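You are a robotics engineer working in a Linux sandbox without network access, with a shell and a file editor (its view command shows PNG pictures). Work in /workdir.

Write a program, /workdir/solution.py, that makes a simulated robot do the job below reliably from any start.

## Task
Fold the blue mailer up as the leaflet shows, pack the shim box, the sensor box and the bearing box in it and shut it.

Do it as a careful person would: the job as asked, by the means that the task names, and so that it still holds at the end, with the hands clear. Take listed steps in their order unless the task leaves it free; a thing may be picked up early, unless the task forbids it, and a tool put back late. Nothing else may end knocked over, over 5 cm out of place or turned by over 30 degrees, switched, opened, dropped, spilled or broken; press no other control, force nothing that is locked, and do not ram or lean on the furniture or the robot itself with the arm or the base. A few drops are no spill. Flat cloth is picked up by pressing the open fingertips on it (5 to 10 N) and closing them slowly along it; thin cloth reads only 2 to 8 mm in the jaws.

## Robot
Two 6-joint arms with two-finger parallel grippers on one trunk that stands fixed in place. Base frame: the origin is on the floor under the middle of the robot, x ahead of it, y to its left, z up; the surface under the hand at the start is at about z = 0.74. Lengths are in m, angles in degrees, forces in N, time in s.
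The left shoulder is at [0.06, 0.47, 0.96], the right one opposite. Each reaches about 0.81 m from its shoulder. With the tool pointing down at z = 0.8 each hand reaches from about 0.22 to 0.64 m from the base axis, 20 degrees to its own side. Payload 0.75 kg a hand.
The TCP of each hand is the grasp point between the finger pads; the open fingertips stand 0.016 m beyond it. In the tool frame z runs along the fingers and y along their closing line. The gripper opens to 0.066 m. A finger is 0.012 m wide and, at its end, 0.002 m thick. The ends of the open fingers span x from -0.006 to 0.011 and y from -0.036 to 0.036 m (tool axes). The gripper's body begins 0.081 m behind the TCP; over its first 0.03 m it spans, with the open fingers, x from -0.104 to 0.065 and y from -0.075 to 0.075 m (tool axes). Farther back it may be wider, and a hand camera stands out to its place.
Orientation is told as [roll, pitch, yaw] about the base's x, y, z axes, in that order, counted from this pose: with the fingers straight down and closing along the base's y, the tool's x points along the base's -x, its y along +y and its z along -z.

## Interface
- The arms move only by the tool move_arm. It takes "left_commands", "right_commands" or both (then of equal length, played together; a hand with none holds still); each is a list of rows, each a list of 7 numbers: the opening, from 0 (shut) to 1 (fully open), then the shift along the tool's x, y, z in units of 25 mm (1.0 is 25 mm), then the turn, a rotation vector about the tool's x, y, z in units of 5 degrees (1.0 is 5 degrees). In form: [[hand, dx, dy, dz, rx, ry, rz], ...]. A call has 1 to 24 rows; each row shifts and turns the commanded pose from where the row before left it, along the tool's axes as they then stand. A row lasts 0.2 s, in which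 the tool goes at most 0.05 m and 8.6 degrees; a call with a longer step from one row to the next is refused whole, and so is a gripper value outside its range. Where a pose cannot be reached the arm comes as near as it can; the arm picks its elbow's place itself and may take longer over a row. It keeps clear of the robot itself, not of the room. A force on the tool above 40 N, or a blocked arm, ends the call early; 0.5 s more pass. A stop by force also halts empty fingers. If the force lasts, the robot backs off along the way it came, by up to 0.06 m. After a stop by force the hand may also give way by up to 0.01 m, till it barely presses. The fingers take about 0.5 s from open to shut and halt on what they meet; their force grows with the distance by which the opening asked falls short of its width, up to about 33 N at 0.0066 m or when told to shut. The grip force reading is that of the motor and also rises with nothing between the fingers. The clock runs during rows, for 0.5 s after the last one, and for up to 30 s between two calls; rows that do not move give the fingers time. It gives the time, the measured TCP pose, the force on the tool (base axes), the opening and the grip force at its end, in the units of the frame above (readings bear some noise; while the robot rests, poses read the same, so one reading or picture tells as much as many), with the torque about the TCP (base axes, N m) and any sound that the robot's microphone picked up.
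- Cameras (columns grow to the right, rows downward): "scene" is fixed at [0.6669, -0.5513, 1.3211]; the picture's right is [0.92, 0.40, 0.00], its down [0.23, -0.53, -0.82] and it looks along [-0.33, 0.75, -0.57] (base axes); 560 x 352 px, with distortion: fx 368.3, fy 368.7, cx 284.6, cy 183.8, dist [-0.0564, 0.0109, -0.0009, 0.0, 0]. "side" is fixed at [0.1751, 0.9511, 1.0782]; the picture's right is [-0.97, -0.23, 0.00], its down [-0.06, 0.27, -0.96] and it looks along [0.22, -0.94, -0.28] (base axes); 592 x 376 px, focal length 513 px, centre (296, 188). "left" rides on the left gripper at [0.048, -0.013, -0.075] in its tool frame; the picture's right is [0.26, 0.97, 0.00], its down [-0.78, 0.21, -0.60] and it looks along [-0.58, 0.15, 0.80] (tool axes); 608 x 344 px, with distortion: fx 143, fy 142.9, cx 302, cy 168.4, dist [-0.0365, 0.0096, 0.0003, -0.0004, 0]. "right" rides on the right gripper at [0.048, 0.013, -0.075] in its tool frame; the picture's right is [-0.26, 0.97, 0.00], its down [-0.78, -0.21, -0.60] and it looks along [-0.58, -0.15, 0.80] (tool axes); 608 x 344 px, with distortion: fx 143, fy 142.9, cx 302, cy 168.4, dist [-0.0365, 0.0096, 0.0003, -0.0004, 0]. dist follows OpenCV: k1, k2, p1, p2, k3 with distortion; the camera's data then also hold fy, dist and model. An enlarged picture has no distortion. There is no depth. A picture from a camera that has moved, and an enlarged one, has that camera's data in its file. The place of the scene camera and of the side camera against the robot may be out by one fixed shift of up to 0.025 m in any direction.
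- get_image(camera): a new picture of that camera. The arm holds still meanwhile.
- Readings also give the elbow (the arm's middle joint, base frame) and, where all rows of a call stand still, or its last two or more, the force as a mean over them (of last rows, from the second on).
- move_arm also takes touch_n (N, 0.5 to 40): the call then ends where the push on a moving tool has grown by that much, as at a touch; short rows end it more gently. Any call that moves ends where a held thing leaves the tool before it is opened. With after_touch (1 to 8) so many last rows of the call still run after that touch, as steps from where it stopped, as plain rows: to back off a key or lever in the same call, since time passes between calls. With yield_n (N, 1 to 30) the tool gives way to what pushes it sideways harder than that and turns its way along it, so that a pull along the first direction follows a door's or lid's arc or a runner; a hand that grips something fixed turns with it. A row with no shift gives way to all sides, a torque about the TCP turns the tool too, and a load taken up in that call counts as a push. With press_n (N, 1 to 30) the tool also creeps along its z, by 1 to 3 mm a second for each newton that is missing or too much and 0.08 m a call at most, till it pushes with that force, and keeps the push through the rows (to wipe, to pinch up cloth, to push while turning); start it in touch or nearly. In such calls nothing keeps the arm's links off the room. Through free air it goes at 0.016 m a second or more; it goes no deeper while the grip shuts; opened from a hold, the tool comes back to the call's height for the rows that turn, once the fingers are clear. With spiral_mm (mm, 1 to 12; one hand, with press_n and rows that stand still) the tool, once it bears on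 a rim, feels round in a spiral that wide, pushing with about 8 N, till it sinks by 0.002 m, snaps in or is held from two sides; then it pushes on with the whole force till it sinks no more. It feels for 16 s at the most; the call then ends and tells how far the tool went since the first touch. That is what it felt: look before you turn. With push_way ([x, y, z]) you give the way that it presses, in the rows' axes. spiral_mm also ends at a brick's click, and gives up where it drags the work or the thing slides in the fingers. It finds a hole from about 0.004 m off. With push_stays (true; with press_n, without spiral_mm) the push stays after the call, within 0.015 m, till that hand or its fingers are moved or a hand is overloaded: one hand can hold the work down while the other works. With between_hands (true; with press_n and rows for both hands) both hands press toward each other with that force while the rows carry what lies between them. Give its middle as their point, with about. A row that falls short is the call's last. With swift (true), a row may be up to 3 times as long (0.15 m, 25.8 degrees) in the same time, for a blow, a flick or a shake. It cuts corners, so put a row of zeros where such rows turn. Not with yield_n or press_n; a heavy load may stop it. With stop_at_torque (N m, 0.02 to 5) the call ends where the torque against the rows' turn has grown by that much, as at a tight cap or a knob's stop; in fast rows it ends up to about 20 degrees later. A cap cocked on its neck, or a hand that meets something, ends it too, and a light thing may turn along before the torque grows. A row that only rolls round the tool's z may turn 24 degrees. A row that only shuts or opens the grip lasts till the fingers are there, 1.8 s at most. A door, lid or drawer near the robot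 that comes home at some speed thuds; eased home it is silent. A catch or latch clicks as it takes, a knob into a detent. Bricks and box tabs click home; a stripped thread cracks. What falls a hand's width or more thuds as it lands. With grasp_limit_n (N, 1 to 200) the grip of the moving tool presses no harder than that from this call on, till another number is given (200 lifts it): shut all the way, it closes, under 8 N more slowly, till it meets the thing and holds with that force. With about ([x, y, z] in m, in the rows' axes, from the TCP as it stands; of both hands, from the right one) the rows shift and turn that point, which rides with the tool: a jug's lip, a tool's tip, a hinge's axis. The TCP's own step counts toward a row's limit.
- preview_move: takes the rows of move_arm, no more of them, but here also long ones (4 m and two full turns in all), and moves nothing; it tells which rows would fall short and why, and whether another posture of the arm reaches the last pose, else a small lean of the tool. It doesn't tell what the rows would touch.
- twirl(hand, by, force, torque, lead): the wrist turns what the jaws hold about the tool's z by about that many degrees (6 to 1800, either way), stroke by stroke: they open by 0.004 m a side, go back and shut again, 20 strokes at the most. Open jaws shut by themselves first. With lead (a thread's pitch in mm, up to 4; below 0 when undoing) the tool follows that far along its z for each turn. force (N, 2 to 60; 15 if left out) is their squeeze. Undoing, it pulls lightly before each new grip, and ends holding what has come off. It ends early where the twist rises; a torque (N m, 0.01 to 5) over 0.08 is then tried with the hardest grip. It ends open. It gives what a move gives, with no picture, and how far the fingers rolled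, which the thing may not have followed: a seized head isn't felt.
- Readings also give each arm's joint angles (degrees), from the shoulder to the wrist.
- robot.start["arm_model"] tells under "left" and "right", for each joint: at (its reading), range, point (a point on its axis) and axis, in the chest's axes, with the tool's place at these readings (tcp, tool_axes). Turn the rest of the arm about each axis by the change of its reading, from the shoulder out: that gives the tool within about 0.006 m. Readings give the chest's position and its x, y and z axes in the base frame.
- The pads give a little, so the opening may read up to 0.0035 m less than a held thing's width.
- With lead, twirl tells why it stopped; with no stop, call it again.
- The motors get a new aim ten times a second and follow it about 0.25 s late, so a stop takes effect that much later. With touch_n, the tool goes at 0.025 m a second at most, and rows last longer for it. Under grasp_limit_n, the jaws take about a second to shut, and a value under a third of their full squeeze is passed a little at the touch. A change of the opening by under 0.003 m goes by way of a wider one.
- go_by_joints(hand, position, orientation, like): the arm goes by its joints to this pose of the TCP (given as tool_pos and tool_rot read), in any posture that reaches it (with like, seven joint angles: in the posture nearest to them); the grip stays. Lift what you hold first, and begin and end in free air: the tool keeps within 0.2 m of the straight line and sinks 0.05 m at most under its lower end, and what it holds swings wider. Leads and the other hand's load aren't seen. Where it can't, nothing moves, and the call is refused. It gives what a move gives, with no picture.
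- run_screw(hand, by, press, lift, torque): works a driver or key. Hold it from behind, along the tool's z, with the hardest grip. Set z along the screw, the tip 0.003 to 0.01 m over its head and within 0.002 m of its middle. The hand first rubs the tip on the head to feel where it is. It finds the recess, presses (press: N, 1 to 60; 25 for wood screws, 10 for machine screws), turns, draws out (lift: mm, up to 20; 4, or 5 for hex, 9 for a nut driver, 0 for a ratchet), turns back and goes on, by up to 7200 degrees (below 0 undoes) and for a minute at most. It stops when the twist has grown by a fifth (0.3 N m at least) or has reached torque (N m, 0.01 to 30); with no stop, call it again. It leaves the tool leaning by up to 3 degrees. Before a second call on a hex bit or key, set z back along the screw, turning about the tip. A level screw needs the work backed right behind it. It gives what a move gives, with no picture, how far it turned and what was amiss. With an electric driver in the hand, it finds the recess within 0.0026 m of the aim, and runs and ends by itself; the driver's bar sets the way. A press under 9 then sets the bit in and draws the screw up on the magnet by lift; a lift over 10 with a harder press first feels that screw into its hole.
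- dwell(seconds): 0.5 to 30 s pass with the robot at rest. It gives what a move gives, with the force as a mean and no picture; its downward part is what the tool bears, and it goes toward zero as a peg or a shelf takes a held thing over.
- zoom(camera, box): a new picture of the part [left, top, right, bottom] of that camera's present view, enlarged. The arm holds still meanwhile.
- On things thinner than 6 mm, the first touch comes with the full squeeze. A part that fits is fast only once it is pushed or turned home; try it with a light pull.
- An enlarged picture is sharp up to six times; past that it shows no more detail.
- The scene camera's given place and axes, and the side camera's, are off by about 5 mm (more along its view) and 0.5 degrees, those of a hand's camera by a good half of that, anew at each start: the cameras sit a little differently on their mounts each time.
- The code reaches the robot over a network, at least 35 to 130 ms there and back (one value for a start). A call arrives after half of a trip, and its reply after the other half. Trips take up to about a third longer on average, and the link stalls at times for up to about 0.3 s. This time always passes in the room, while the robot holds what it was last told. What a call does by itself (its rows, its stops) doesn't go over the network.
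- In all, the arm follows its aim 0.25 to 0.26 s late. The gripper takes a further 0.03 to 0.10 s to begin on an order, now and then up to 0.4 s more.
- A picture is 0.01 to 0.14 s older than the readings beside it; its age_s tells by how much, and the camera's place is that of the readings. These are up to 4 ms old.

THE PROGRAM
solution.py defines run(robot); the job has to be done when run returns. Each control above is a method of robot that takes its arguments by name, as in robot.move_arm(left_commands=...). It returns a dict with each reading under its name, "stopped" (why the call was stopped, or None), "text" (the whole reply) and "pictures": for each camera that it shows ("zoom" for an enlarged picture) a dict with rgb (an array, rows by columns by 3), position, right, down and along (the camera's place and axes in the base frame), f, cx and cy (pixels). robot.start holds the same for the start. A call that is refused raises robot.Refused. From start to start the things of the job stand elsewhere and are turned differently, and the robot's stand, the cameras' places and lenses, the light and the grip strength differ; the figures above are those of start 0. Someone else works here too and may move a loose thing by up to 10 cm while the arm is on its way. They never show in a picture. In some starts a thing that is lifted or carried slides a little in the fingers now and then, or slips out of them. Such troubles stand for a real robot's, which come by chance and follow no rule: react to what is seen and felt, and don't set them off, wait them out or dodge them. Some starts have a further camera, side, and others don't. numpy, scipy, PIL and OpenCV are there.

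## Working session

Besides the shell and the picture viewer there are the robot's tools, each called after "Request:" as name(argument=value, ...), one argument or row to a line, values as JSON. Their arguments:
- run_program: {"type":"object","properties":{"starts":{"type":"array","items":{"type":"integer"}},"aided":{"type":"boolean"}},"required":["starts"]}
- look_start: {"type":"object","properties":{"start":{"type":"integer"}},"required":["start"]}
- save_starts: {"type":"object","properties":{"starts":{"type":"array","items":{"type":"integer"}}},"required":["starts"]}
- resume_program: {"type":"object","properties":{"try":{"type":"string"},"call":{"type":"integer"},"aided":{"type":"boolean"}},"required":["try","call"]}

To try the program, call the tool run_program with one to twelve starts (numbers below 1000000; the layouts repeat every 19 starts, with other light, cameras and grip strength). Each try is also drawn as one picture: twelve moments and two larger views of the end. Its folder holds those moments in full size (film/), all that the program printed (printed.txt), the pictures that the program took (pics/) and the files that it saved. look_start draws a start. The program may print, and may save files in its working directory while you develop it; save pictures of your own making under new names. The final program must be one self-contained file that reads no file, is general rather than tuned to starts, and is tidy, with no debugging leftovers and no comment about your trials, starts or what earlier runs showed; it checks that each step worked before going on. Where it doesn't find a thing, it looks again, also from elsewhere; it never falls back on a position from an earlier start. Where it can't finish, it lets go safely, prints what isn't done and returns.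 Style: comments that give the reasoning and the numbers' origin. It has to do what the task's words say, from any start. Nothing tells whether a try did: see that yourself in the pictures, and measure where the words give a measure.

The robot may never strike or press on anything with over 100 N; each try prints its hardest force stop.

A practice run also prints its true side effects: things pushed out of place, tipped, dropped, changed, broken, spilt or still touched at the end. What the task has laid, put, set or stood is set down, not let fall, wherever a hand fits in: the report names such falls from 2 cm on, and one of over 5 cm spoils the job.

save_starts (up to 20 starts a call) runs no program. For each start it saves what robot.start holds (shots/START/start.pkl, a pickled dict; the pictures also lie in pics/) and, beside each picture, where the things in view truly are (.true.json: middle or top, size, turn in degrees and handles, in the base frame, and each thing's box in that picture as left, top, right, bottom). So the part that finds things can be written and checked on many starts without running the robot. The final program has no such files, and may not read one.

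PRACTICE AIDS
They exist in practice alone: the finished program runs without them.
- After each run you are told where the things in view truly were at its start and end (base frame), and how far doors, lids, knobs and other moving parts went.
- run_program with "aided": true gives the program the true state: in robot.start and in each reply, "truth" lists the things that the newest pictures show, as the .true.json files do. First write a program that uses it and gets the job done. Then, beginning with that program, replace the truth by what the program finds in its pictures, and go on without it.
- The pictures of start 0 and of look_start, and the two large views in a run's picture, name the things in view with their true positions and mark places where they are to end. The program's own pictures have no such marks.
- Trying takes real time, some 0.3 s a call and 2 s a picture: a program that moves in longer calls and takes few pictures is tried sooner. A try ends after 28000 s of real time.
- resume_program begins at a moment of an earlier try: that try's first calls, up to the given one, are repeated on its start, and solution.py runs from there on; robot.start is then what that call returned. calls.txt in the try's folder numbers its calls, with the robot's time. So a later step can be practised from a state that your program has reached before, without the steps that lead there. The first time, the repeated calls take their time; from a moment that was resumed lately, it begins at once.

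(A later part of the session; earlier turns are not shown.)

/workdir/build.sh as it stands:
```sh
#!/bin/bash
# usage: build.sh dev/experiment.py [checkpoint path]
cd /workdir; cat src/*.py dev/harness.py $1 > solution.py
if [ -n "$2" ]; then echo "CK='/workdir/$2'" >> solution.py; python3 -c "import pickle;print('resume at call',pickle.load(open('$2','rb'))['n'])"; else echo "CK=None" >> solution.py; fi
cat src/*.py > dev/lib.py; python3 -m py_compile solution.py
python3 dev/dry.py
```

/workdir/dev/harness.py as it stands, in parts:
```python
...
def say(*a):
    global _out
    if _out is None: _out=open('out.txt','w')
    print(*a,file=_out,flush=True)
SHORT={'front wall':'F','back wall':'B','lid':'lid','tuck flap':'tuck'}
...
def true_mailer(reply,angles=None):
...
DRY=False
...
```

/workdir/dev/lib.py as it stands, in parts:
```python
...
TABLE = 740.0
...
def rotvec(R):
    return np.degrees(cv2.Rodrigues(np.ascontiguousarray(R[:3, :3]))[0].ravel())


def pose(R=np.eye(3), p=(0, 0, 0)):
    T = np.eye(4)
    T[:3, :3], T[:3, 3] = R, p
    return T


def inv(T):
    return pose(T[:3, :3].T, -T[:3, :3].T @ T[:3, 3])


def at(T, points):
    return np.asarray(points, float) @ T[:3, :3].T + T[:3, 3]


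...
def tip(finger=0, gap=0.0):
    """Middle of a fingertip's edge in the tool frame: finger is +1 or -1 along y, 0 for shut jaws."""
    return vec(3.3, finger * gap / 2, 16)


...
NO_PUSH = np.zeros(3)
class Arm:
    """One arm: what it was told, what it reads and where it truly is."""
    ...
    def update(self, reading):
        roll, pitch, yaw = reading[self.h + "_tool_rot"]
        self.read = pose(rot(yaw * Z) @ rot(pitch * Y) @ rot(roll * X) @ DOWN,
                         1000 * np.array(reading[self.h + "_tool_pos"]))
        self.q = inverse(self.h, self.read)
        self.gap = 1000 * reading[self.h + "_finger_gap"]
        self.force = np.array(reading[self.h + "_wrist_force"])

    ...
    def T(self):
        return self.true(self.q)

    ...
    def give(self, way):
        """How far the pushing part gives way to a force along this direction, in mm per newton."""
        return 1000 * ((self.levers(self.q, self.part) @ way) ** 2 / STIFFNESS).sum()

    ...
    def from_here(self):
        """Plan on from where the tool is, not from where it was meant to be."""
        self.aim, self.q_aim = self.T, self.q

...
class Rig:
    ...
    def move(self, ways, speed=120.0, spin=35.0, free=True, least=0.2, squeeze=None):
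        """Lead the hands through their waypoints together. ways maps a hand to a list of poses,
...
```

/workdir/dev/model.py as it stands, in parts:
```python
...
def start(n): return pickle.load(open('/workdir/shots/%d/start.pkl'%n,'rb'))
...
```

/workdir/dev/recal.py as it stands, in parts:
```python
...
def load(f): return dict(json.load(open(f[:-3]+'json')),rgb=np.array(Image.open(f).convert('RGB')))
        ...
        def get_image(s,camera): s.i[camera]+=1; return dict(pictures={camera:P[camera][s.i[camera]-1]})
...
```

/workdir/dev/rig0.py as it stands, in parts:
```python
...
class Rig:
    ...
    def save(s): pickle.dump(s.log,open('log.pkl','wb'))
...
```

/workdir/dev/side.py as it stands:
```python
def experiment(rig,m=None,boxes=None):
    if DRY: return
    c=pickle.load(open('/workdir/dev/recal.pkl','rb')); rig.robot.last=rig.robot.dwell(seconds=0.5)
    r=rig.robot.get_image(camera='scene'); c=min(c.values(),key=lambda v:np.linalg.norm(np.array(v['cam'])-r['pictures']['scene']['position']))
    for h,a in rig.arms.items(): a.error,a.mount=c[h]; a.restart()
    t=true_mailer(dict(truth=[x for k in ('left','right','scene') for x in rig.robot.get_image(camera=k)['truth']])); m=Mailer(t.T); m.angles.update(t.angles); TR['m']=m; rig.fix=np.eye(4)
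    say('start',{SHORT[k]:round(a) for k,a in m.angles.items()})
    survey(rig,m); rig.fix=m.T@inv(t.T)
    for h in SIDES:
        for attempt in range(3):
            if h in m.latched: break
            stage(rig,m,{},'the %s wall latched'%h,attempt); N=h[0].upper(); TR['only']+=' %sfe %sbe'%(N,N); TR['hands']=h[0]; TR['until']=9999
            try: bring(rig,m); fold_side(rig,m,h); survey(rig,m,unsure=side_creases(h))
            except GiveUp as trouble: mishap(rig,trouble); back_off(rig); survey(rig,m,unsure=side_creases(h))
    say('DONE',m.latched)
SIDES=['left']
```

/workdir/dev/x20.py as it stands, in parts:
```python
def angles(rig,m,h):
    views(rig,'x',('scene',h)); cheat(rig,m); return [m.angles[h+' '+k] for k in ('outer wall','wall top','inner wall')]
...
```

```bash
cd /workdir; for f in runs/07[3-9]_start*/out.txt runs/08[0-4]_start*/out.txt; do [ -f $f ] && awk -v f=${f:5:11} '/click/{c=c" "$0} /roll gap 3/{c="";r=$0; sub(/.*t0\)/,"",r)} /down gap/{d=$0; sub(/.*t0\)/,"",d); n=gsub(/click/,"click",c); print f, "clicks",n,"|",r,"|",d; c=""} /pressed/{n=gsub(/click/,"click",c); print "       pressed",n}' $f; done | sed 's/  */ /g' | cut -c1-120 | tail -70; grep -h "upright" -A0 runs/083_start64/printed.txt | head -0; grep -n "felt" runs/084_start59/out.txt | sed 's/ l\[.*M(/ M(/' | cut -c1-90
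```

```text
077_start30 clicks 0 | F=81 Lout=93 Ltop=77 Lin=20 | F=82 Lout=90 Ltop=67 Lin=113
 pressed 0
078_start19 clicks 2 | F=83 Lout=91 Ltop=76 Lin=33 | F=84 B=84 Lout=90 Ltop=80 Lin=100
078_start19 clicks 2 | Rout=92 Rtop=79 Rin=29 | F=84 Rout=90 Rtop=80 Rin=100
 pressed 0
078_start21 clicks 2 | F=84 Lout=91 Ltop=81 Lin=26 | F=84 B=84 Lout=90 Ltop=80 Lin=100
078_start21 clicks 0 | F=84 Rout=91 Rtop=78 Rin=32 | F=84 B=84 Rout=90 Rtop=80 Rin=100
 pressed 2
078_start25 clicks 2 | F=86 Lout=91 Ltop=80 Lin=28 | F=86 B=84 Lout=90 Ltop=80 Lin=100
078_start25 clicks 2 | Rout=90 Rtop=79 Rin=32 | F=85 Rout=90 Rtop=80 Rin=100
 pressed 0
078_start26 clicks 2 | F=86 Lout=91 Ltop=78 Lin=31 | F=86 Lout=90 Ltop=80 Lin=100
078_start26 clicks 2 | Rout=91 Rtop=80 Rin=31 | F=85 Rout=90 Rtop=81 Rin=100
 pressed 0
078_start28 clicks 2 | F=83 Lout=91 Ltop=81 Lin=23 | F=84 B=84 Lout=90 Ltop=80 Lin=100
078_start28 clicks 2 | Rout=92 Rtop=79 Rin=27 | F=84 Rout=90 Rtop=80 Rin=100
 pressed 0
078_start29 clicks 2 | F=86 Lout=91 Ltop=83 Lin=27 | F=86 B=86 Lout=90 Ltop=80 Lin=100
078_start29 clicks 2 | Rout=90 Rtop=84 Rin=23 | F=85 Rout=90 Rtop=80 Rin=100
 pressed 0
078_start30 clicks 2 | F=84 Lout=92 Ltop=82 Lin=21 | F=84 B=84 Lout=90 Ltop=80 Lin=100
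078_start30 clicks 2 | Rout=92 Rtop=79 Rin=30 | F=84 Rout=90 Rtop=80 Rin=100
078_start31 clicks 2 | F=85 Lout=90 Ltop=82 Lin=25 | F=85 B=85 Lout=90 Ltop=81 Lin=100
078_start31 clicks 2 | Rout=91 Rtop=81 Rin=32 | F=85 Rout=90 Rtop=80 Rin=100
 pressed 0
078_start32 clicks 2 | F=84 Lout=92 Ltop=78 Lin=29 | F=84 B=84 Lout=90 Ltop=80 Lin=100
078_start32 clicks 2 | F=84 Rout=89 Rtop=89 Rin=74 | F=84 Rout=90 Rtop=80 Rin=100
 pressed 0
078_start33 clicks 2 | F=86 B=85 Lout=89 Ltop=95 Lin=67 | F=86 B=85 Lout=90 Ltop=80 Lin=100
078_start33 clicks 2 | Rout=91 Rtop=82 Rin=28 | F=85 Rout=90 Rtop=80 Rin=100
 pressed 0
079_start34 clicks 2 | F=85 Lout=91 Ltop=86 Lin=18 | F=86 B=85 Lout=90 Ltop=81 Lin=100
079_start34 clicks 2 | F=85 Rout=89 Rtop=94 Rin=67 | F=85 Rout=90 Rtop=80 Rin=100
 pressed 0
079_start35 clicks 2 | F=86 Lout=91 Ltop=84 Lin=23 | F=86 B=85 Lout=90 Ltop=80 Lin=100
079_start35 clicks 2 | Rout=90 Rtop=79 Rin=30 | F=85 Rout=90 Rtop=80 Rin=100
079_start36 clicks 2 | F=85 Lout=91 Ltop=80 Lin=30 | F=85 Lout=90 Ltop=80 Lin=100
079_start36 clicks 2 | Rout=91 Rtop=81 Rin=30 | F=85 Rout=90 Rtop=81 Rin=99
 pressed 0
079_start37 clicks 2 | F=83 Lout=91 Ltop=77 Lin=32 | F=83 B=84 Lout=90 Ltop=80 Lin=100
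079_start37 clicks 2 | Rout=92 Rtop=77 Rin=29 | F=84 Rout=90 Rtop=80 Rin=100
079_start38 clicks 2 | F=86 Lout=90 Ltop=78 Lin=34 | F=86 B=85 Lout=90 Ltop=80 Lin=100
079_start38 clicks 2 | Rout=91 Rtop=81 Rin=30 | F=85 Rout=90 Rtop=80 Rin=100
 pressed 0
079_start39 clicks 2 | F=84 Lout=92 Ltop=77 Lin=29 | F=84 B=84 Lout=90 Ltop=80 Lin=100
079_start39 clicks 2 | Rout=92 Rtop=82 Rin=21 | F=84 Rout=90 Rtop=80 Rin=100
 pressed 0
079_start40 clicks 2 | F=85 Lout=91 Ltop=86 Lin=19 | F=85 B=85 Lout=90 Ltop=81 Lin=100
079_start40 clicks 2 | F=85 Rout=91 Rtop=82 Rin=26 | F=85 B=85 Rout=90 Rtop=80 Rin=100
 pressed 0
079_start41 clicks 2 | F=84 Lout=91 Ltop=82 Lin=24 | F=85 B=85 Lout=90 Ltop=80 Lin=100
079_start41 clicks 2 | Rout=91 Rtop=83 Rin=23 | F=85 Rout=90 Rtop=80 Rin=100
 pressed 0
079_start42 clicks 2 | F=84 B=84 Lout=90 Ltop=88 Lin=73 | F=84 B=84 Lout=90 Ltop=80 Lin=100
079_start42 clicks 2 | Rout=91 Rtop=82 Rin=18 | F=84 Rout=90 Rtop=80 Rin=100
 pressed 0
079_start43 clicks 2 | F=84 Lout=91 Ltop=84 Lin=21 | F=85 B=84 Lout=90 Ltop=80 Lin=100
079_start43 clicks 2 | Rout=91 Rtop=83 Rin=24 | F=85 Rout=90 Rtop=80 Rin=100
 pressed 0
079_start44 clicks 2 | F=86 Lout=90 Ltop=80 Lin=31 | F=86 B=84 Lout=90 Ltop=80 Lin=100
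079_start44 clicks 2 | F=85 Rout=90 Rtop=88 Rin=75 | F=85 Rout=90 Rtop=80 Rin=100
 pressed 0
079_start46 clicks 2 | F=85 Lout=91 Ltop=81 Lin=28 | F=85 B=84 Lout=90 Ltop=81 Lin=100
079_start46 clicks 2 | Rout=91 Rtop=78 Rin=32 | F=85 Rout=90 Rtop=80 Rin=100
 pressed 0
084_start59 clicks 0 | F=85 Lout=91 Ltop=84 Lin=22 | F=85 B=85 Lout=90 Ltop=76 Lin=104
 pressed 2
084_start59 clicks 2 | Rout=91 Rtop=83 Rin=23 | F=85 Rout=90 Rtop=80 Rin=100
084_start68 clicks 2 | F=86 Lout=91 Ltop=82 Lin=23 | F=86 B=86 Lout=90 Ltop=81 Lin=100
084_start68 clicks 2 | Rout=90 Rtop=86 Rin=20 | F=86 Rout=90 Rtop=80 Rin=100
19:  F5.0 felt 123 #123 t195 M(411,5,0 y2 t0) B=124 lid=0 Lbe=-8
20:  F5.0 felt 131 #125 t199 M(410,6,0 y2 t0) B=132 lid=-2 Lbe=-8
21:  F9.5 felt 136 #127 t203 M(410,6,0 y3 t0) B=136 lid=-10 Lbe=-8
22:  F16.1 felt 143 #129 t207 M(409,6,0 y3 t0) B=142 lid=-22 Lbe=-18
23:  F21.2 felt 146 #131 t211 M(409,7,0 y3 t0) B=146 lid=-27 Lbe=-25
24:  F24.0 felt 149 #133 t215 M(408,7,0 y4 t0) B=148 lid=-32 Lbe=-31
25:  F24.0 felt 149 #135 t219 M(408,8,0 y4 t0) B=149 lid=-33 Lbe=-34
26:  F24.0 felt 150 #137 t223 M(407,8,0 y4 t0) B=149 lid=-34 Lbe=-34
27:  F24.0 felt 150 #139 t226 M(407,8,0 y4 t0) B=150 lid=-34 Lbe=-34
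28:  F24.0 felt 150 #141 t230 M(407,8,0 y4 t0) B=150 lid=-34 Lbe=-34
29:  F24.0 felt 151 #143 t234 M(407,8,0 y4 t0) B=150 lid=-35 Lbe=-34
41:  F13.0 felt 129 #226 t376 M(416,10,0 y2 t0) F=134 Lfe=-4
42:  F18.3 felt 140 #228 t379 M(417,11,0 y2 t0) F=144 Lfe=-20
43:  F22.6 felt 145 #230 t384 M(417,11,0 y1 t0) F=148 Lfe=-27
44:  F24.0 felt 145 #232 t388 M(417,10,0 y1 t0) F=149 Lfe=-28
45:  F24.0 felt 145 #234 t392 M(418,10,0 y1 t0) F=149 Lfe=-28
46:  F24.0 felt 145 #236 t396 M(418,10,0 y1 t0) F=149 Lfe=-28
47:  F24.0 felt 145 #238 t400 M(418,10,0 y1 t0) F=149 Lfe=-28
48:  F24.0 felt 145 #240 t404 M(418,10,0 y1 t0) F=149 Lfe=-28
49:  F24.0 felt 146 #242 t407 M(418,10,0 y1 t0) F=149 Lfe=-28
50:  F24.0 felt 146 #244 t411 M(418,10,0 y1 t0) F=149 Lfe=-28
```

```bash
cd /workdir/dev; cat > t_down.py <<'E'
import sys,pickle
exec(open('/workdir/dev/lib.py').read()+open('/workdir/dev/harness.py').read())
def show(run,h,a,b):
    L=pickle.load(open('/workdir/runs/%s/log.pkl'%run,'rb')); print(run)
    for e in L:
        if 'truth' in e['r']: t=true_mailer(e['r'])
        if a<=e['n']<=b and 'arms' in e and e['name']!='get_image':
            arm=Arm.__new__(Arm); arm.__dict__.update(e['arms'][h]); arm.update(e['r'])
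            I=inv(e['fix']@t.T)
            print(e['n'],'tip',np.round(at(I@arm.T,tip()),1),'aim',np.round(at(I@arm.aim,tip())),'rot',np.round(rotvec(I@arm.T@inv(I@arm.aim))),'F',arm.force,'gap %.1f'%arm.gap,'grip',e['r'][h+'_grip_force'],'give %.2f'%arm.give(Z),{SHORT[k]:round(t.angles[k],1) for k in t.seen if SHORT[k] in('F','B','lid','Lwing','Ltop','Lin','Lout')})
show('087_start64','left',72,77); show('087_start64','left',101,105); show('087_start64','left',129,134); show('084_start68','left',411,416); show('084_start59','left',390,395)
E
python3 t_down.py
```

```text
087_start64
72 tip [ 1.9 81.6 20. ] aim [-2. 82. 18.] rot [-0.  0.  0.] F [-6.   7.8  3.3] gap 25.1 grip 1.4 give 1.35 {'B': 83.8, 'F': 81.2, 'Lout': 89.2, 'Ltop': 72.9, 'Lin': 93.7}
73 tip [ 0.3 88.4 18.3] aim [-3. 90. 15.] rot [ 0. -0. -1.] F [  7.9 -10.8  -2. ] gap 10.6 grip 14.7 give 1.30 {'B': 83.6, 'F': 81.6, 'Lout': 90.0, 'Ltop': 68.9, 'Lin': 111.1}
74 tip [ 0.4 88.3 18.4] aim [ 0. 88. 18.] rot [ 0. -0. -1.] F [ 3.  -4.8 -4.8] gap 10.3 grip 16.0 give 1.30 {'B': 83.6, 'F': 81.8, 'Lout': 90.0, 'Ltop': 68.6, 'Lin': 111.4}
75 tip [ 0.7 88.3 18.1] aim [ 0. 88. 12.] rot [-0.  0. -1.] F [-4.9  5.4 27.5] gap 10.3 grip 16.8 give 1.30 {'B': 83.6, 'F': 82.0, 'Lout': 90.0, 'Ltop': 70.1, 'Lin': 110.0}
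76 tip [-1.4 89.3 10.2] aim [ 1. 88. 18.] rot [ 0.  1. -0.] F [ 2.6 -4.1  1.6] gap 24.3 grip 0.4 give 1.26 {'B': 83.6, 'F': 82.2, 'Lout': 89.7, 'Ltop': 67.4, 'Lin': 107.6}
77 tip [-0.6 91.1 91. ] aim [-1. 90. 92.] rot [0. 0. 0.] F [ 1.   0.1 -5.7] gap 24.3 grip 0.0 give 1.32 {'F': 82.2, 'Lout': 55.2, 'Ltop': 40.0, 'Lin': 64.6, 'Lwing': 1.1}
087_start64
101 tip [-3.7 81.8 18.6] aim [-5. 82. 18.] rot [ 0. -0.  0.] F [-4.5  6.1  4.4] gap 24.3 grip 2.6 give 1.35 {'B': 82.8, 'F': 83.7, 'Lout': 90.3, 'Ltop': 61.9, 'Lin': 105.3}
102 tip [-3.7 88.1 17. ] aim [-5. 91. 15.] rot [-0. -0. -1.] F [  8.5 -11.2  -4.5] gap 10.6 grip 9.5 give 1.30 {'F': 83.7, 'Lout': 90.0, 'Ltop': 66.8, 'Lin': 113.1}
103 tip [-3.7 88.  17.1] aim [-4. 88. 17.] rot [ 0. -0. -1.] F [ 3.3 -3.7 -5.9] gap 10.3 grip 16.5 give 1.30 {'F': 83.7, 'Lout': 90.1, 'Ltop': 66.8, 'Lin': 113.2}
104 tip [-3.2 88.1 16.8] aim [-3. 88. 11.] rot [ 0.  0. -1.] F [-5.4  6.8 26.8] gap 10.3 grip 16.6 give 1.30 {'F': 83.7, 'Lout': 90.0, 'Ltop': 68.7, 'Lin': 111.3}
105 tip [-6.2 90.6  9.3] aim [-3. 88. 17.] rot [1. 1. 0.] F [-1.3  0.4  0. ] gap 24.3 grip 0.7 give 1.25 {'F': 83.7, 'Lout': 89.8, 'Ltop': 66.4, 'Lin': 109.9}
087_start64
129 tip [-0.9 83.  41.4] aim [-12.  84.  18.] rot [-3. -1. -0.] F [ 9.4 -8.3 -5.2] gap 22.0 grip 2.3 give 1.43 {'B': 84.6, 'F': 83.7, 'Lout': 90.5, 'Ltop': 53.5, 'Lin': 109.3}
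130 tip [-9.9 83.3 29.1] aim [-12.  85.  18.] rot [-1. -1.  0.] F [-0.9  2.5  3.4] gap 25.8 grip 1.7 give 1.38 {'F': 83.6, 'Lout': 89.2, 'Ltop': 59.7, 'Lin': 105.5}
131 tip [-11.4  88.4  26.9] aim [-13.  94.  15.] rot [-1. -1. -1.] F [ 7.8 -7.6 -2.6] gap 11.0 grip 12.3 give 1.33 {'F': 83.5, 'Lout': 90.1, 'Ltop': 65.6, 'Lin': 114.3}
132 tip [-11.2  88.1  28. ] aim [-9. 88. 27.] rot [-0. -0. -1.] F [  5.1  -4.  -10.7] gap 11.0 grip 14.6 give 1.33 {'F': 83.5, 'Lout': 90.1, 'Ltop': 65.2, 'Lin': 114.7}
133 tip [-11.   88.2  26.9] aim [-8. 88. 21.] rot [-0.  0. -1.] F [-3.1  4.8 21.8] gap 10.6 grip 16.0 give 1.32 {'F': 83.5, 'Lout': 90.1, 'Ltop': 65.4, 'Lin': 114.5}
134 tip [-17.1  83.6  25. ] aim [-11.  88.  27.] rot [-0.  0. -0.] F [ 4.1 -6.7 -1.8] gap 23.9 grip 0.3 give 1.29 {'F': 83.5, 'Lout': 89.3, 'Ltop': 61.4, 'Lin': 106.2}
084_start68
411 tip [-0.6 82.5 24.9] aim [-3. 84. 18.] rot [-0. -1. -0.] F [-5.8  6.9  3.3] gap 27.2 grip 1.8 give 1.40 {'B': 85.8, 'F': 86.0, 'Lout': 89.5, 'Ltop': 97.6, 'Lin': 64.5}
412 tip [-1.1 89.5 24.4] aim [-2. 92. 15.] rot [ 0. -1. -1.] F [ 3.8 -5.1  1.4] gap 11.6 grip 9.6 give 1.34 {'B': 85.7, 'F': 85.9, 'Lout': 89.9, 'Ltop': 69.2, 'Lin': 109.5}
413 tip [-0.9 90.3 24.4] aim [-1. 89. 24.] rot [ 0. -0. -1.] F [  8.  -10.2  -7.9] gap 10.2 grip 16.3 give 1.33 {'B': 85.7, 'F': 85.9, 'Lout': 89.9, 'Ltop': 71.0, 'Lin': 109.1}
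414 tip [-1.3 89.7 20.6] aim [-1. 89. 18.] rot [ 0. -0. -1.] F [-1.2  0.6 18.7] gap 10.2 grip 15.5 give 1.33 {'B': 85.7, 'F': 85.9, 'Lout': 89.7, 'Ltop': 80.7, 'Lin': 99.6}
415 tip [-2.4 92.6 14.7] aim [-1. 90. 21.] rot [1. 0. 0.] F [ 0.6 -0.3 -1.6] gap 23.8 grip 0.0 give 1.29 {'F': 85.9, 'Lout': 89.7, 'Ltop': 80.5, 'Lin': 98.8}
416 tip [-0.6 91.3 94.9] aim [-1. 92. 92.] rot [-0. -0.  0.] F [ 0.6 -1.8 -5.2] gap 23.8 grip 0.1 give 1.38 {'F': 85.9, 'Lout': 89.7, 'Ltop': 80.5, 'Lin': 98.8, 'Lwing': 1.1}
084_start59
390 tip [-0.2 82.8 23.9] aim [-3. 83. 18.] rot [ 0. -1. -0.] F [-9.  11.3  7.8] gap 25.3 grip 27.6 give 1.36 {'B': 85.4, 'F': 85.3, 'Lout': 89.2, 'Ltop': 93.7, 'Lin': 70.1}
391 tip [-0.7 89.  23.6] aim [-1. 91. 15.] rot [-0. -1. -1.] F [ 0.3 -2.7  0.4] gap 12.1 grip 11.4 give 1.30 {'B': 85.3, 'F': 85.3, 'Lout': 90.2, 'Ltop': 68.9, 'Lin': 109.3}
392 tip [-0.8 89.9 23.2] aim [-1. 89. 24.] rot [ 0. -0. -1.] F [ 8.  -8.9 -4.8] gap 10.3 grip 15.9 give 1.30 {'B': 85.3, 'F': 85.3, 'Lout': 89.9, 'Ltop': 70.4, 'Lin': 109.6}
393 tip [-0.6 89.8 22.2] aim [-1. 89. 18.] rot [-0. -0. -1.] F [-1.9  1.8 22.1] gap 10.1 grip 18.0 give 1.30 {'B': 85.3, 'F': 85.3, 'Lout': 89.8, 'Ltop': 76.4, 'Lin': 103.9}
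394 tip [-3.2 93.  15.9] aim [-1. 90. 22.] rot [1. 0. 0.] F [0.8 0.3 0.5] gap 24.2 grip 0.0 give 1.25 {'F': 85.3, 'Lout': 89.7, 'Ltop': 78.8, 'Lin': 100.5}
395 tip [-0.4 90.1 93.3] aim [-1. 90. 92.] rot [ 0. -0.  0.] F [ 0.1  0.8 -6. ] gap 24.2 grip 0.2 give 1.33 {'F': 85.3, 'Lout': 89.7, 'Ltop': 78.8, 'Lin': 100.5, 'Lwing': 1.0}
```

```bash
cd /workdir; cp dev/side.py dev/side2.py; cat >> dev/side2.py <<'E'
_tr=trace
def trace(rig,tag):
    _tr(rig,tag)
    if tag.startswith('down') and not DRY:
        from PIL import Image
        h='left'; arm=rig[h]
        for c in ('left','right','scene','side'):
            try: Image.fromarray(rig.robot.get_image(camera=c)['pictures'][c]['rgb']).save('my_%s.png'%c)
            except Exception: pass
        def rep(s):
            t={x['name'][12:]:x.get('now') for c in ('right','scene') for x in rig.robot.get_image(camera=c)['truth']}
            say(s,'z %.1f'%(arm.T[2,3]-TABLE),'F',arm.force,'gap %.1f'%arm.gap,[t.get(k) for k in('front wall','back wall','left wall top','left inner wall')],rig.heard.count('click'))
        rep('down')
        for sq,f in ((12,14),(8,8),(18,22),(8,8),(26,26)):
            arm.from_here(); T=arm.aim
            rig.move({h:[(T,0,NO_PUSH),(T,13),(T,13),(T,0),(T,0),(T,0)]},free=False,squeeze=sq,least=0.4); rep(' pinched %d'%sq)
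            rig.move({h:[(pose(p=-d*Z)@T,0,-f*Z) for d in (2,4,6,6)]},20,free=False,least=0.4); rep(' pushed %d'%f)
            if rig.heard.count('click')>1: break
        raise SystemError('enough')
E
./build.sh dev/side2.py | tail -1; grep -h "STAGE the left ears\|swept" runs/079_start3[4-9]/out.txt | sed 's/ l\[.*M(/ M(/' | awk '/STAGE/{n=0} /swept/{if(n++==0)print}'
```

```text
dry: 0 s 
  swept #259 t441 M(418,4,0 y-2 t0) F=90 B=80 Lfe=111 Lbe=-13
  swept #260 t448 M(404,14,0 y-1 t0) F=89 B=80 Lfe=116 Lbe=-16
  swept #313 t514 M(412,-2,0 y-3 t0) F=90 B=77 Lfe=108 Lbe=-12
  swept #286 t469 M(417,3,0 y-3 t0) F=90 B=81 Lfe=110 Lbe=-12
  swept #271 t456 M(421,-2,0 y2 t0) F=88 B=79 Lfe=114 Lbe=-16
  swept #257 t450 M(407,5,0 y-3 t0) F=91 B=81 Lfe=114 Lbe=-13
```

Request:
resume_program(
  try="083_start64",
  call=349,
  aided=true,
)

```text
start 64: the program ran to its end; ended at 878 s after 184 calls; force stops 4, the hardest at 44 N; side effects: spares box is still touched; spares box left side is still touched; spares box left inner is still touched; picture: runs/088_start64/film.png
truly, at the start (base frame, m): blue mailer middle [0.264, 0.054, 0.741], turned -97.0 degrees; shim box middle [0.346, 0.429, 0.748], turned 47.0 degrees; blue mailer inside top [0.268, 0.053, 0.743], turned -97.0 degrees; sensor box middle [0.46, 0.252, 0.748], turned -44.0 degrees; bearing box middle [0.443, -0.397, 0.748], turned -105.0 degrees; blue mailer right back ear middle [0.34, -0.072, 0.741], turned to 0.0 degrees (shut 90.0, open 0.0); blue mailer left inner wall middle [0.291, 0.261, 0.741], turned to 0.0 degrees (shut 90.0, open 0.0); blue mailer right lid wing middle [0.432, -0.078, 0.741], turned to 0.0 degrees (shut 90.0, open 0.0); blue mailer right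 outer wall middle [0.247, -0.075, 0.741], turned to -0.0 degrees (shut 90.0, open 0.0); blue mailer left wall top middle [0.286, 0.222, 0.741], turned to 0.0 degrees (shut 90.0, open 0.0); blue mailer left back ear middle [0.37, 0.156, 0.741], turned to 0.0 degrees (shut 90.0, open 0.0); blue mailer right wall top middle [0.242, -0.115, 0.741], turned to 0.0 degrees (shut 90.0, open 0.0); blue mailer back wall middle [0.356, 0.042, 0.741], turned to -0.0 degrees (shut 90.0, open 0.0); blue mailer right inner wall middle [0.237, -0.154, 0.741], turned to 0.0 degrees (shut 90.0, open 0.0); blue mailer left lid wing middle [0.46, 0.138, 0.741], turned to 0.0 degrees (shut 90.0, open 0.0); blue mailer left outer wall middle [0.281, 0.183, 0.741], turned to -0.0 degrees (shut 90.0, open 0.0)
truly, at the end (base frame, m): blue mailer middle [0.416, 0.001, 0.741], turned -94.0 degrees; shim box middle [0.346, 0.429, 0.748], turned 47.0 degrees; blue mailer inside top [0.42, 0.0, 0.743], turned -94.0 degrees; sensor box middle [0.495, 0.444, 0.748], turned 1.0 degrees; bearing box middle [0.439, -0.436, 0.748], turned 180.0 degrees; blue mailer left outer wall middle [0.424, 0.094, 0.778], turned to 89.7 degrees (shut 90.0, open 0.0); blue mailer left inner wall middle [0.423, 0.087, 0.78], turned to 101.6 degrees (shut 90.0, open 0.0); blue mailer left front ear middle [0.388, 0.093, 0.779], turned to 89.5 degrees (shut 90.0, open 0.0); blue mailer right front ear middle [0.374, -0.081, 0.779], turned to 102.0 degrees (shut 90.0, open 0.0); blue mailer right outer wall middle [0.407, -0.129, 0.742], turned to 0.1 degrees (shut 90.0, open 0.0); blue mailer left back ear middle [0.459, 0.088, 0.779], turned to 89.5 degrees (shut 90.0, open 0.0); blue mailer right back ear middle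 [0.446, -0.086, 0.779], turned to 102.4 degrees (shut 90.0, open 0.0); blue mailer left wall top middle [0.423, 0.09, 0.815], turned to 78.7 degrees (shut 90.0, open 0.0); blue mailer right wall top middle [0.404, -0.169, 0.742], turned to -0.1 degrees (shut 90.0, open 0.0); blue mailer front wall middle [0.356, 0.005, 0.777], turned to 83.1 degrees (shut 90.0, open 0.0); blue mailer right inner wall middle [0.401, -0.208, 0.742], turned to -0.1 degrees (shut 90.0, open 0.0)
truly, parts that move: blue mailer right back ear turns from 90 (shut) to 0 (open) degrees: 0 at the start, 0 to 102.8 on the way, 102.4 at the end; blue mailer left inner wall turns from 90 (shut) to 0 (open) degrees: 0 at the start, -0.1 to 112.1 on the way, 101.6 at the end; blue mailer right lid wing turns from 90 (shut) to 0 (open) degrees: 0 at the start, 0 to 1.3 on the way, 1.1 at the end; blue mailer right outer wall turns from 90 (shut) to 0 (open) degrees: -0 at the start, -0 to 0.4 on the way, 0.1 at the end; blue mailer left wall top turns from 90 (shut) to 0 (open) degrees: 0 at the start, 0 to 79.7 on the way, 78.7 at the end; blue mailer left back ear turns from 90 (shut) to 0 (open) degrees: 0 at the start, 0 to 119.5 on the way, 89.5 at the end; blue mailer right wall top turns from 90 (shut) to 0 (open) degrees: 0 at the start, -0.1 to 0 on the way, -0.1 at the end; blue mailer back wall turns from 90 (shut) to 0 (open) degrees: -0 at the start, -0 to 85.7 on the way, 83.1 at the end
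```

```bash
cd /workdir; grep -v "seen\|end \|held 3" runs/088_start64/out.txt | sed 's/  */ /g' | cut -c1-150 | head -24; python3 -c "
from PIL import Image
import glob
fs=sorted(glob.glob('runs/088_start64/my_*.png'))
W=Image.new('RGB',(1216,730))
for i,f in enumerate(fs): W.paste(Image.open(f),(608*(i%2),352*(i//2)))
W.save('v/a.png')"
```

```text
start {'F': 0, 'B': 0, 'lid': 0, 'tuck': 0, 'Lfe': 102, 'Lbe': 0, 'Lwing': 1, 'Lout': 0, 'Ltop': 0, 'Lin': 0, 'Rfe': 102, 'Rbe': 103, 'Rwing': 1, 'Rou
STAGE the left wall latched (0) #14 t631 at(412,2,-2)
 held #45 t684 l[-2 55 112] e[2 4 2] M(412,2,0 y-3 t0) Lfe=102 Lbe=104 Lout=91 Ltop=26 Lin=22
 roll gap 34 #52 t704 l[3 68 73] e[-2 -1 -2] M(412,2,0 y-3 t0) F=81 Lfe=103 Lbe=115 Lout=92 Ltop=78 Lin=23
 roll gap 27 #53 t707 l[3 68 20] e[-2 1 -1] M(412,2,0 y-3 t0) F=81 B=84 Lfe=89 Lbe=90 Lout=89 Ltop=75 Lin=90
 roll gap 11 #54 t709 l[0 83 17] e[0 2 -1] M(413,2,0 y-3 t0) F=82 B=84 Lfe=90 Lbe=90 Lout=90 Ltop=68 Lin=112
 down gap 10 #56 t713 l[1 84 16] e[0 0 -5] M(413,2,0 y-3 t0) F=82 B=84 Lfe=90 Lbe=90 Lout=90 Ltop=70 Lin=110
down z 31.1 F [-4.2 5.8 25.5] gap 10.3 [82.1, 83.9, 70.9, 109.2] 0
 pinched 12 z 29.7 F [ 1.1 -1.1 4. ] gap 10.3 [82.3, 83.9, 70.6, 109.5] 0
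 pushed 14 z 25.0 F [ 2.6 -1.7 20.4] gap 10.3 [82.3, 83.9, 72.3, 107.8] 0
 pinched 8 z 23.2 F [ 0.2 -0.7 5.2] gap 10.6 [82.4, 83.9, 72.0, 108.2] 0
 pushed 8 z 18.8 F [-0.6 -0.4 14. ] gap 10.6 [82.5, 83.9, 72.9, 107.2] 0
 pinched 18 z 18.7 F [-0.4 -0.3 7.8] gap 10.3 [82.5, 83.9, 72.8, 107.3] 0
 pushed 22 z 18.6 F [-8.4 10.5 37.6] gap 10.3 [82.6, 83.9, 74.4, 105.8] 0
 pinched 8 z 18.7 F [-2.3 1.9 5.8] gap 10.3 [82.6, 83.8, 73.0, 107.1] 0
 pushed 8 z 18.5 F [-6.1 5.7 22.9] gap 10.3 [82.6, 83.8, 74.3, 105.9] 0
 pinched 26 z 18.8 F [-4.8 5. 6.3] gap 9.9 [82.6, 83.6, 73.6, 106.6] 0
 [90] TEXT stopped in row 8 (left hand): the force on the tool passed its limit at 40 N (the readings
 [91] TEXT stopped in row 2 (left hand): the force on the tool passed its limit at 44 N (the readings
MISHAP #91 a move was stopped: stopped in row 2 (left hand): the force on the tool passed its limit at 44 N (the readings are from after the stop) in 
 at #91 t744 l[2 84 3] e[0 0 0] M(413,1,0 y-3 t0) F=83 B=84 Lfe=90 Lbe=90 Lout=90 Ltop=76 Lin=104
STAGE the left wall latched (1) #102 t766 at(413,-2,-3)
 roll gap 34 #110 t784 l[0 70 67] e[0 -4 5] M(414,2,0 y-3 t0) F=83 Lfe=90 Lbe=90 Lout=90 Ltop=75 Lin=104
 roll gap 27 #111 t786 l[1 68 19] e[-1 0 0] M(414,2,0 y-3 t0) F=83 B=84 Lfe=90 Lbe=90 Lout=90 Ltop=74 Lin=105
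```

```bash
cd /workdir; grep -v "seen\|end \|held 3" runs/088_start64/out.txt | sed 's/  */ /g' | cut -c1-150 | sed -n 25,60p
```

```text
 roll gap 11 #112 t788 l[0 84 16] e[-2 1 -1] M(414,1,0 y-4 t0) F=83 B=84 Lfe=90 Lbe=90 Lout=90 Ltop=73 Lin=107
 down gap 10 #114 t791 l[0 84 14] e[0 0 -4] M(414,1,0 y-4 t0) F=83 B=84 Lfe=90 Lbe=90 Lout=90 Ltop=76 Lin=104
down z 29.3 F [-4.7 6.8 26.3] gap 10.3 [82.8, 83.5, 76.9, 103.3] 0
 pinched 12 z 26.8 F [0.1 0.3 5.4] gap 10.3 [82.8, 83.5, 75.8, 104.4] 0
 pushed 14 z 25.6 F [-3.2 3.6 22.6] gap 10.3 [82.9, 83.5, 77.9, 102.4] 0
 pinched 8 z 23.0 F [ 1.4 -2.9 8.1] gap 10.3 [82.9, None, 77.1, 103.2] 0
 pushed 8 z 20.5 F [-3.5 3.9 17.3] gap 10.3 [82.9, None, 78.2, 102.1] 0
 pinched 18 z 18.7 F [ 0.4 -0.2 5.9] gap 9.9 [83.0, None, 77.2, 103.0] 0
 pushed 22 z 18.5 F [-2. 2.6 36.2] gap 9.9 [83.0, None, 79.3, 101.0] 0
 pinched 8 z 18.5 F [-0.8 1. 10.4] gap 10.6 [83.1, 83.4, 78.9, 101.3] 0
 pushed 8 z 18.4 F [-6.9 6.5 26.4] gap 10.6 [83.1, None, 78.9, 101.3] 0
 pinched 26 z 18.4 F [-5.1 6. 6.7] gap 9.9 [83.1, 83.4, 77.4, 102.9] 0
 [148] TEXT stopped in row 8 (left hand): the force on the tool passed its limit at 40 N (the readings
 [149] TEXT stopped in row 2 (left hand): the force on the tool passed its limit at 44 N (the readings
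MISHAP #149 a move was stopped: stopped in row 2 (left hand): the force on the tool passed its limit at 44 N (the readings are from after the stop) in
 at #149 t822 l[2 83 3] e[0 0 0] M(415,0,0 y-4 t0) F=83 B=83 Lfe=90 Lbe=90 Lout=90 Ltop=79 Lin=101
STAGE the left wall latched (2) #160 t844 at(415,-3,-4)
 roll gap 34 #168 t862 l[-1 69 66] e[-1 -3 5] M(416,1,0 y-4 t0) F=83 Lfe=90 Lbe=90 Lout=90 Ltop=77 Lin=102
 roll gap 27 #169 t865 l[0 68 20] e[-2 -1 -1] M(416,1,0 y-4 t0) F=83 B=83 Lfe=90 Lbe=90 Lout=90 Ltop=76 Lin=103
 roll gap 11 #170 t867 l[0 84 16] e[-2 0 0] M(417,1,0 y-4 t0) F=83 B=83 Lfe=90 Lbe=90 Lout=90 Ltop=75 Lin=105
 down gap 10 #172 t871 l[0 84 15] e[0 0 -5] M(417,1,0 y-4 t0) F=83 B=83 Lfe=90 Lbe=90 Lout=90 Ltop=79 Lin=102
down z 29.9 F [-3.4 6.2 26.2] gap 10.3 [83.1, 83.1, 79.7, 100.6] 0
 [179] TEXT heard: click, click
 pinched 12 z 26.7 F [ 1.1 -2.1 5.1] gap 10.3 [83.1, 83.1, 78.7, 101.6] 2
 pushed 14 z 22.9 F [ 2.1 -1.5 18.2] gap 10.3 [83.1, None, 78.7, 101.6] 2
tion.py", line 1996, in run
 try: experiment(rig,**state)
 ~~~~~~~~~~^^^^^^^^^^^^^
 File "solution.py", line 2067, in experiment
 try: bring(rig,m); fold_side(rig,m,h); survey(rig,m,unsure=side_creases(h))
 ~~~~~~~~~^^^^^^^^^
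 File "solution.py", line 1524, in fold_side
 if mailer.angles[h + " outer wall"] > 20 and (roll_flap(rig, mailer, h) or stayed_up):
 ~~~~~~~~~^^^^^^^^^^^^^^^^
 File "solution.py", line 1489, in roll_flap
 trace(rig, "down gap %.0f" % arm.gap)
```

```bash
cd /workdir; grep "end \|held 3" runs/088_start64/out.txt | sed 's/.*M(/M(/' | head -3; cat > dev/t_wall.py <<'E'
import sys,pickle,glob,re
for f in sorted(glob.glob('/workdir/runs/07[789]_start*/out.txt')+glob.glob('/workdir/runs/084_start*/out.txt')):
    t=open(f).read(); L=pickle.load(open(f[:-7]+'log.pkl','rb')); o=f[14:25]
    st=[(m[1],int(m[2]),m.start()) for m in re.finditer(r'STAGE (.*?) \(\d\) #(\d+)',t)]
    for (a,n,i),(b,n2,j) in zip(st,st[1:]):
        for w,k in (('back wall','B'),('front wall','F')):
            if a=='the %s upright'%w or a=='the right ears in':
                fit=[e['fit'][1][w] for e in L if n<e['n']<=n2 and 'fit' in e][-1:]
                tr=[x['now'] for e in L if n<e['n']<=n2 for x in e['r'].get('truth',[]) if x['name']=='blue mailer '+w]
                if 'upright' in a: o+=' | %s max %.0f last %.0f felt %s'%(k,max(tr),tr[-1],re.findall(r'felt (\d+)',t[i:j])[-1:])
                else: o+=' | ears: %s %.1f'%(k,tr[-1])
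                o+=' est %.1f'%fit[0] if fit else ''
    print(o.replace("'",''))
E
python3 dev/t_wall.py
```

```text
M(412,4,0 y-2 t0) F=81 B=86 Lin=0
M(412,2,0 y-3 t0) F=81 B=86 Lbe=102 Lout=0 Ltop=16 Lin=20
M(412,2,0 y-3 t0) F=81 B=85 Ltop=3 Lin=6
077_start19 | B max 150 last 86 felt [151] est 85.3 | F max 148 last 88 felt [151] est 89.9 | ears: B 86.3 est 86.0 | ears: F 83.7 est 85.6
077_start21 | B max 148 last 85 felt [148] est 84.8 | F max 108 last 62 felt [152] est 64.5 | F max 136 last 80 felt [152] est 82.3 | ears: B 85.6 est 85.3 | ears: F 80.8 est 82.4
077_start23 | B max 148 last 85 felt [150] est 84.5 | F max 140 last 83 felt [152] est 85.4 | ears: B 85.2 est 85.1 | ears: F 82.8 est 84.7
077_start24 | B max 150 last 86 felt [150] est 85.0 | F max 139 last 83 felt [152] est 84.9 | ears: B 86.4 est 86.1 | ears: F 83.2 est 84.8
077_start25 | B max 149 last 86 felt [149] est 85.4 | F max 142 last 85 felt [152] est 86.2 | ears: B 85.5 est 85.7 | ears: F 85.0 est 87.1
077_start26 | B max 150 last 86 felt [150] est 85.1 | F max 104 last 59 felt [152] est 62.1 | F max 148 last 88 felt [149] est 89.6 | ears: B 86.2 est 85.3 | ears: F 86.8 est 89.0
077_start27 | B max 150 last 86 felt [151] est 84.8 | F max 142 last 85 felt [152] est 86.6 | ears: B 86.4 est 85.8 | ears: F 83.9 est 85.9
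077_start28 | B max 149 last 85 felt [149] est 84.8 | F max 135 last 80 felt [153] est 82.2 | ears: B 86.1 est 85.7 | ears: F 80.6 est 82.2
077_start29 | B max 150 last 86 felt [152] est 85.5 | F max 135 last 80 felt [153] est 82.1 | ears: B 86.0 est 86.6 | ears: F 80.1 est 81.6
077_start30 | B max 148 last 85 felt [150] est 84.7 | F max 135 last 80 felt [152] est 82.4 | ears: B 85.4 est 85.2 | ears: F 80.3 est 81.8
078_start19 | B max 150 last 86 felt [151] est 85.5 | F max 149 last 89 felt [146] est 91.0 | ears: B 86.6 est 85.9 | ears: F 83.3 est 85.3
078_start21 | B max 148 last 85 felt [149] est 85.0 | F max 148 last 89 felt [145] est 90.8 | ears: B 85.5 est 85.3 | ears: F 85.1 est 87.0
078_start25 | B max 148 last 85 felt [148] est 84.9 | F max 149 last 89 felt [146] est 90.7 | ears: B 85.6 est 84.8 | ears: F 86.4 est 88.7 | ears: B 85.6 est 84.8 | ears: F 86.4 est 88.7
078_start26 | B max 150 last 86 felt [150] est 85.1 | F max 149 last 89 felt [145] est 90.8 | ears: B 86.3 est 85.0 | ears: F 86.1 est 88.4 | ears: B 86.4 est 85.3 | ears: F 86.1 est 88.2
078_start28 | B max 148 last 85 felt [149] est 84.7 | F max 148 last 89 felt [146] est 90.7 | ears: B 85.7 est 85.3 | ears: F 83.1 est 84.7
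078_start29 | B max 150 last 86 felt [152] est 85.5 | F max 148 last 89 felt [150] est 90.9 | ears: B 86.7 est 86.2 | ears: F 86.0 est 87.7
078_start30 | B max 148 last 85 felt [149] est 85.0 | F max 149 last 89 felt [147] est 91.1 | ears: B 85.4 est 85.0 | ears: F 84.2 est 86.1
078_start31 | B max 148 last 84 felt [148] est 82.9 | F max 149 last 89 felt [146] est 90.9 | ears: B 85.2 est 84.4 | ears: F 85.6 est 87.7
078_start32 | B max 150 last 86 felt [150] est 86.0 | F max 149 last 89 felt [147] est 91.2 | ears: B 86.6 est 85.8 | ears: F 83.9 est 85.7
078_start33 | B max 149 last 85 felt [150] est 85.2 | F max 149 last 89 felt [146] est 91.3 | ears: B 86.0 est 85.6 | ears: F 86.2 est 88.2
079_start34 | B max 148 last 85 felt [149] est 84.8 | F max 148 last 89 felt [147] est 90.6 | ears: B 85.6 est 84.9 | ears: F 85.5 est 87.3
079_start35 | B max 150 last 86 felt [150] est 86.1 | F max 149 last 89 felt [146] est 91.2 | ears: B 86.6 est 86.2 | ears: F 85.7 est 87.8
079_start36 | B max 149 last 85 felt [149] est 85.1 | F max 44 last 42 felt [] est 43.1 | F max 149 last 89 felt [145] est 91.0 | ears: B 86.1 est 85.4 | ears: F 85.2 est 87.2
079_start37 | B max 149 last 85 felt [151] est 85.0 | F max 149 last 89 felt [146] est 91.2 | ears: B 86.1 est 85.4 | ears: F 82.7 est 84.6
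079_start38 | B max 150 last 86 felt [150] est 85.4 | F max 148 last 89 felt [145] est 90.9 | ears: B 86.3 est 85.7 | ears: F 86.3 est 88.3
079_start39 | B max 150 last 86 felt [149] est 85.5 | F max 149 last 89 felt [146] est 91.0 | ears: B 86.5 est 85.9 | ears: F 84.3 est 86.5
079_start40 | B max 150 last 86 felt [150] est 84.3 | F max 149 last 89 felt [145] est 91.1 | ears: B 86.5 est 86.0 | ears: F 85.1 est 87.0
079_start41 | B max 149 last 86 felt [149] est 85.3 | F max 148 last 89 felt [146] est 91.3 | ears: B 85.9 est 85.5 | ears: F 84.4 est 86.2
079_start42 | B max 150 last 86 felt [149] est 85.7 | F max 149 last 89 felt [146] est 91.3 | ears: B 86.5 est 86.6 | ears: F 83.0 est 84.6
079_start43 | B max 148 last 85 felt [148] est 84.8 | F max 148 last 88 felt [146] est 90.4 | ears: B 85.5 est 85.0 | ears: F 84.4 est 86.2
079_start44 | B max 148 last 85 felt [147] est 84.8 | F max 148 last 88 felt [145] est 91.0 | ears: B 85.1 est 84.3 | ears: F 87.0 est 89.3
079_start46 | B max 148 last 85 felt [149] est 84.1 | F max 148 last 89 felt [145] est 90.4 | ears: B 85.3 est 84.8 | ears: F 84.9 est 86.8
084_start59 | B max 150 last 86 felt [151] est 85.3 | F max 149 last 89 felt [146] est 90.9 | ears: B 86.4 est 85.8 | ears: F 85.5 est 87.5
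084_start64
084_start68 | B max 149 last 85 felt [150] est 85.1 | F max 148 last 89 felt [147] est 90.8 | ears: B 86.0 est 85.3 | ears: F 86.3 est 88.4
```

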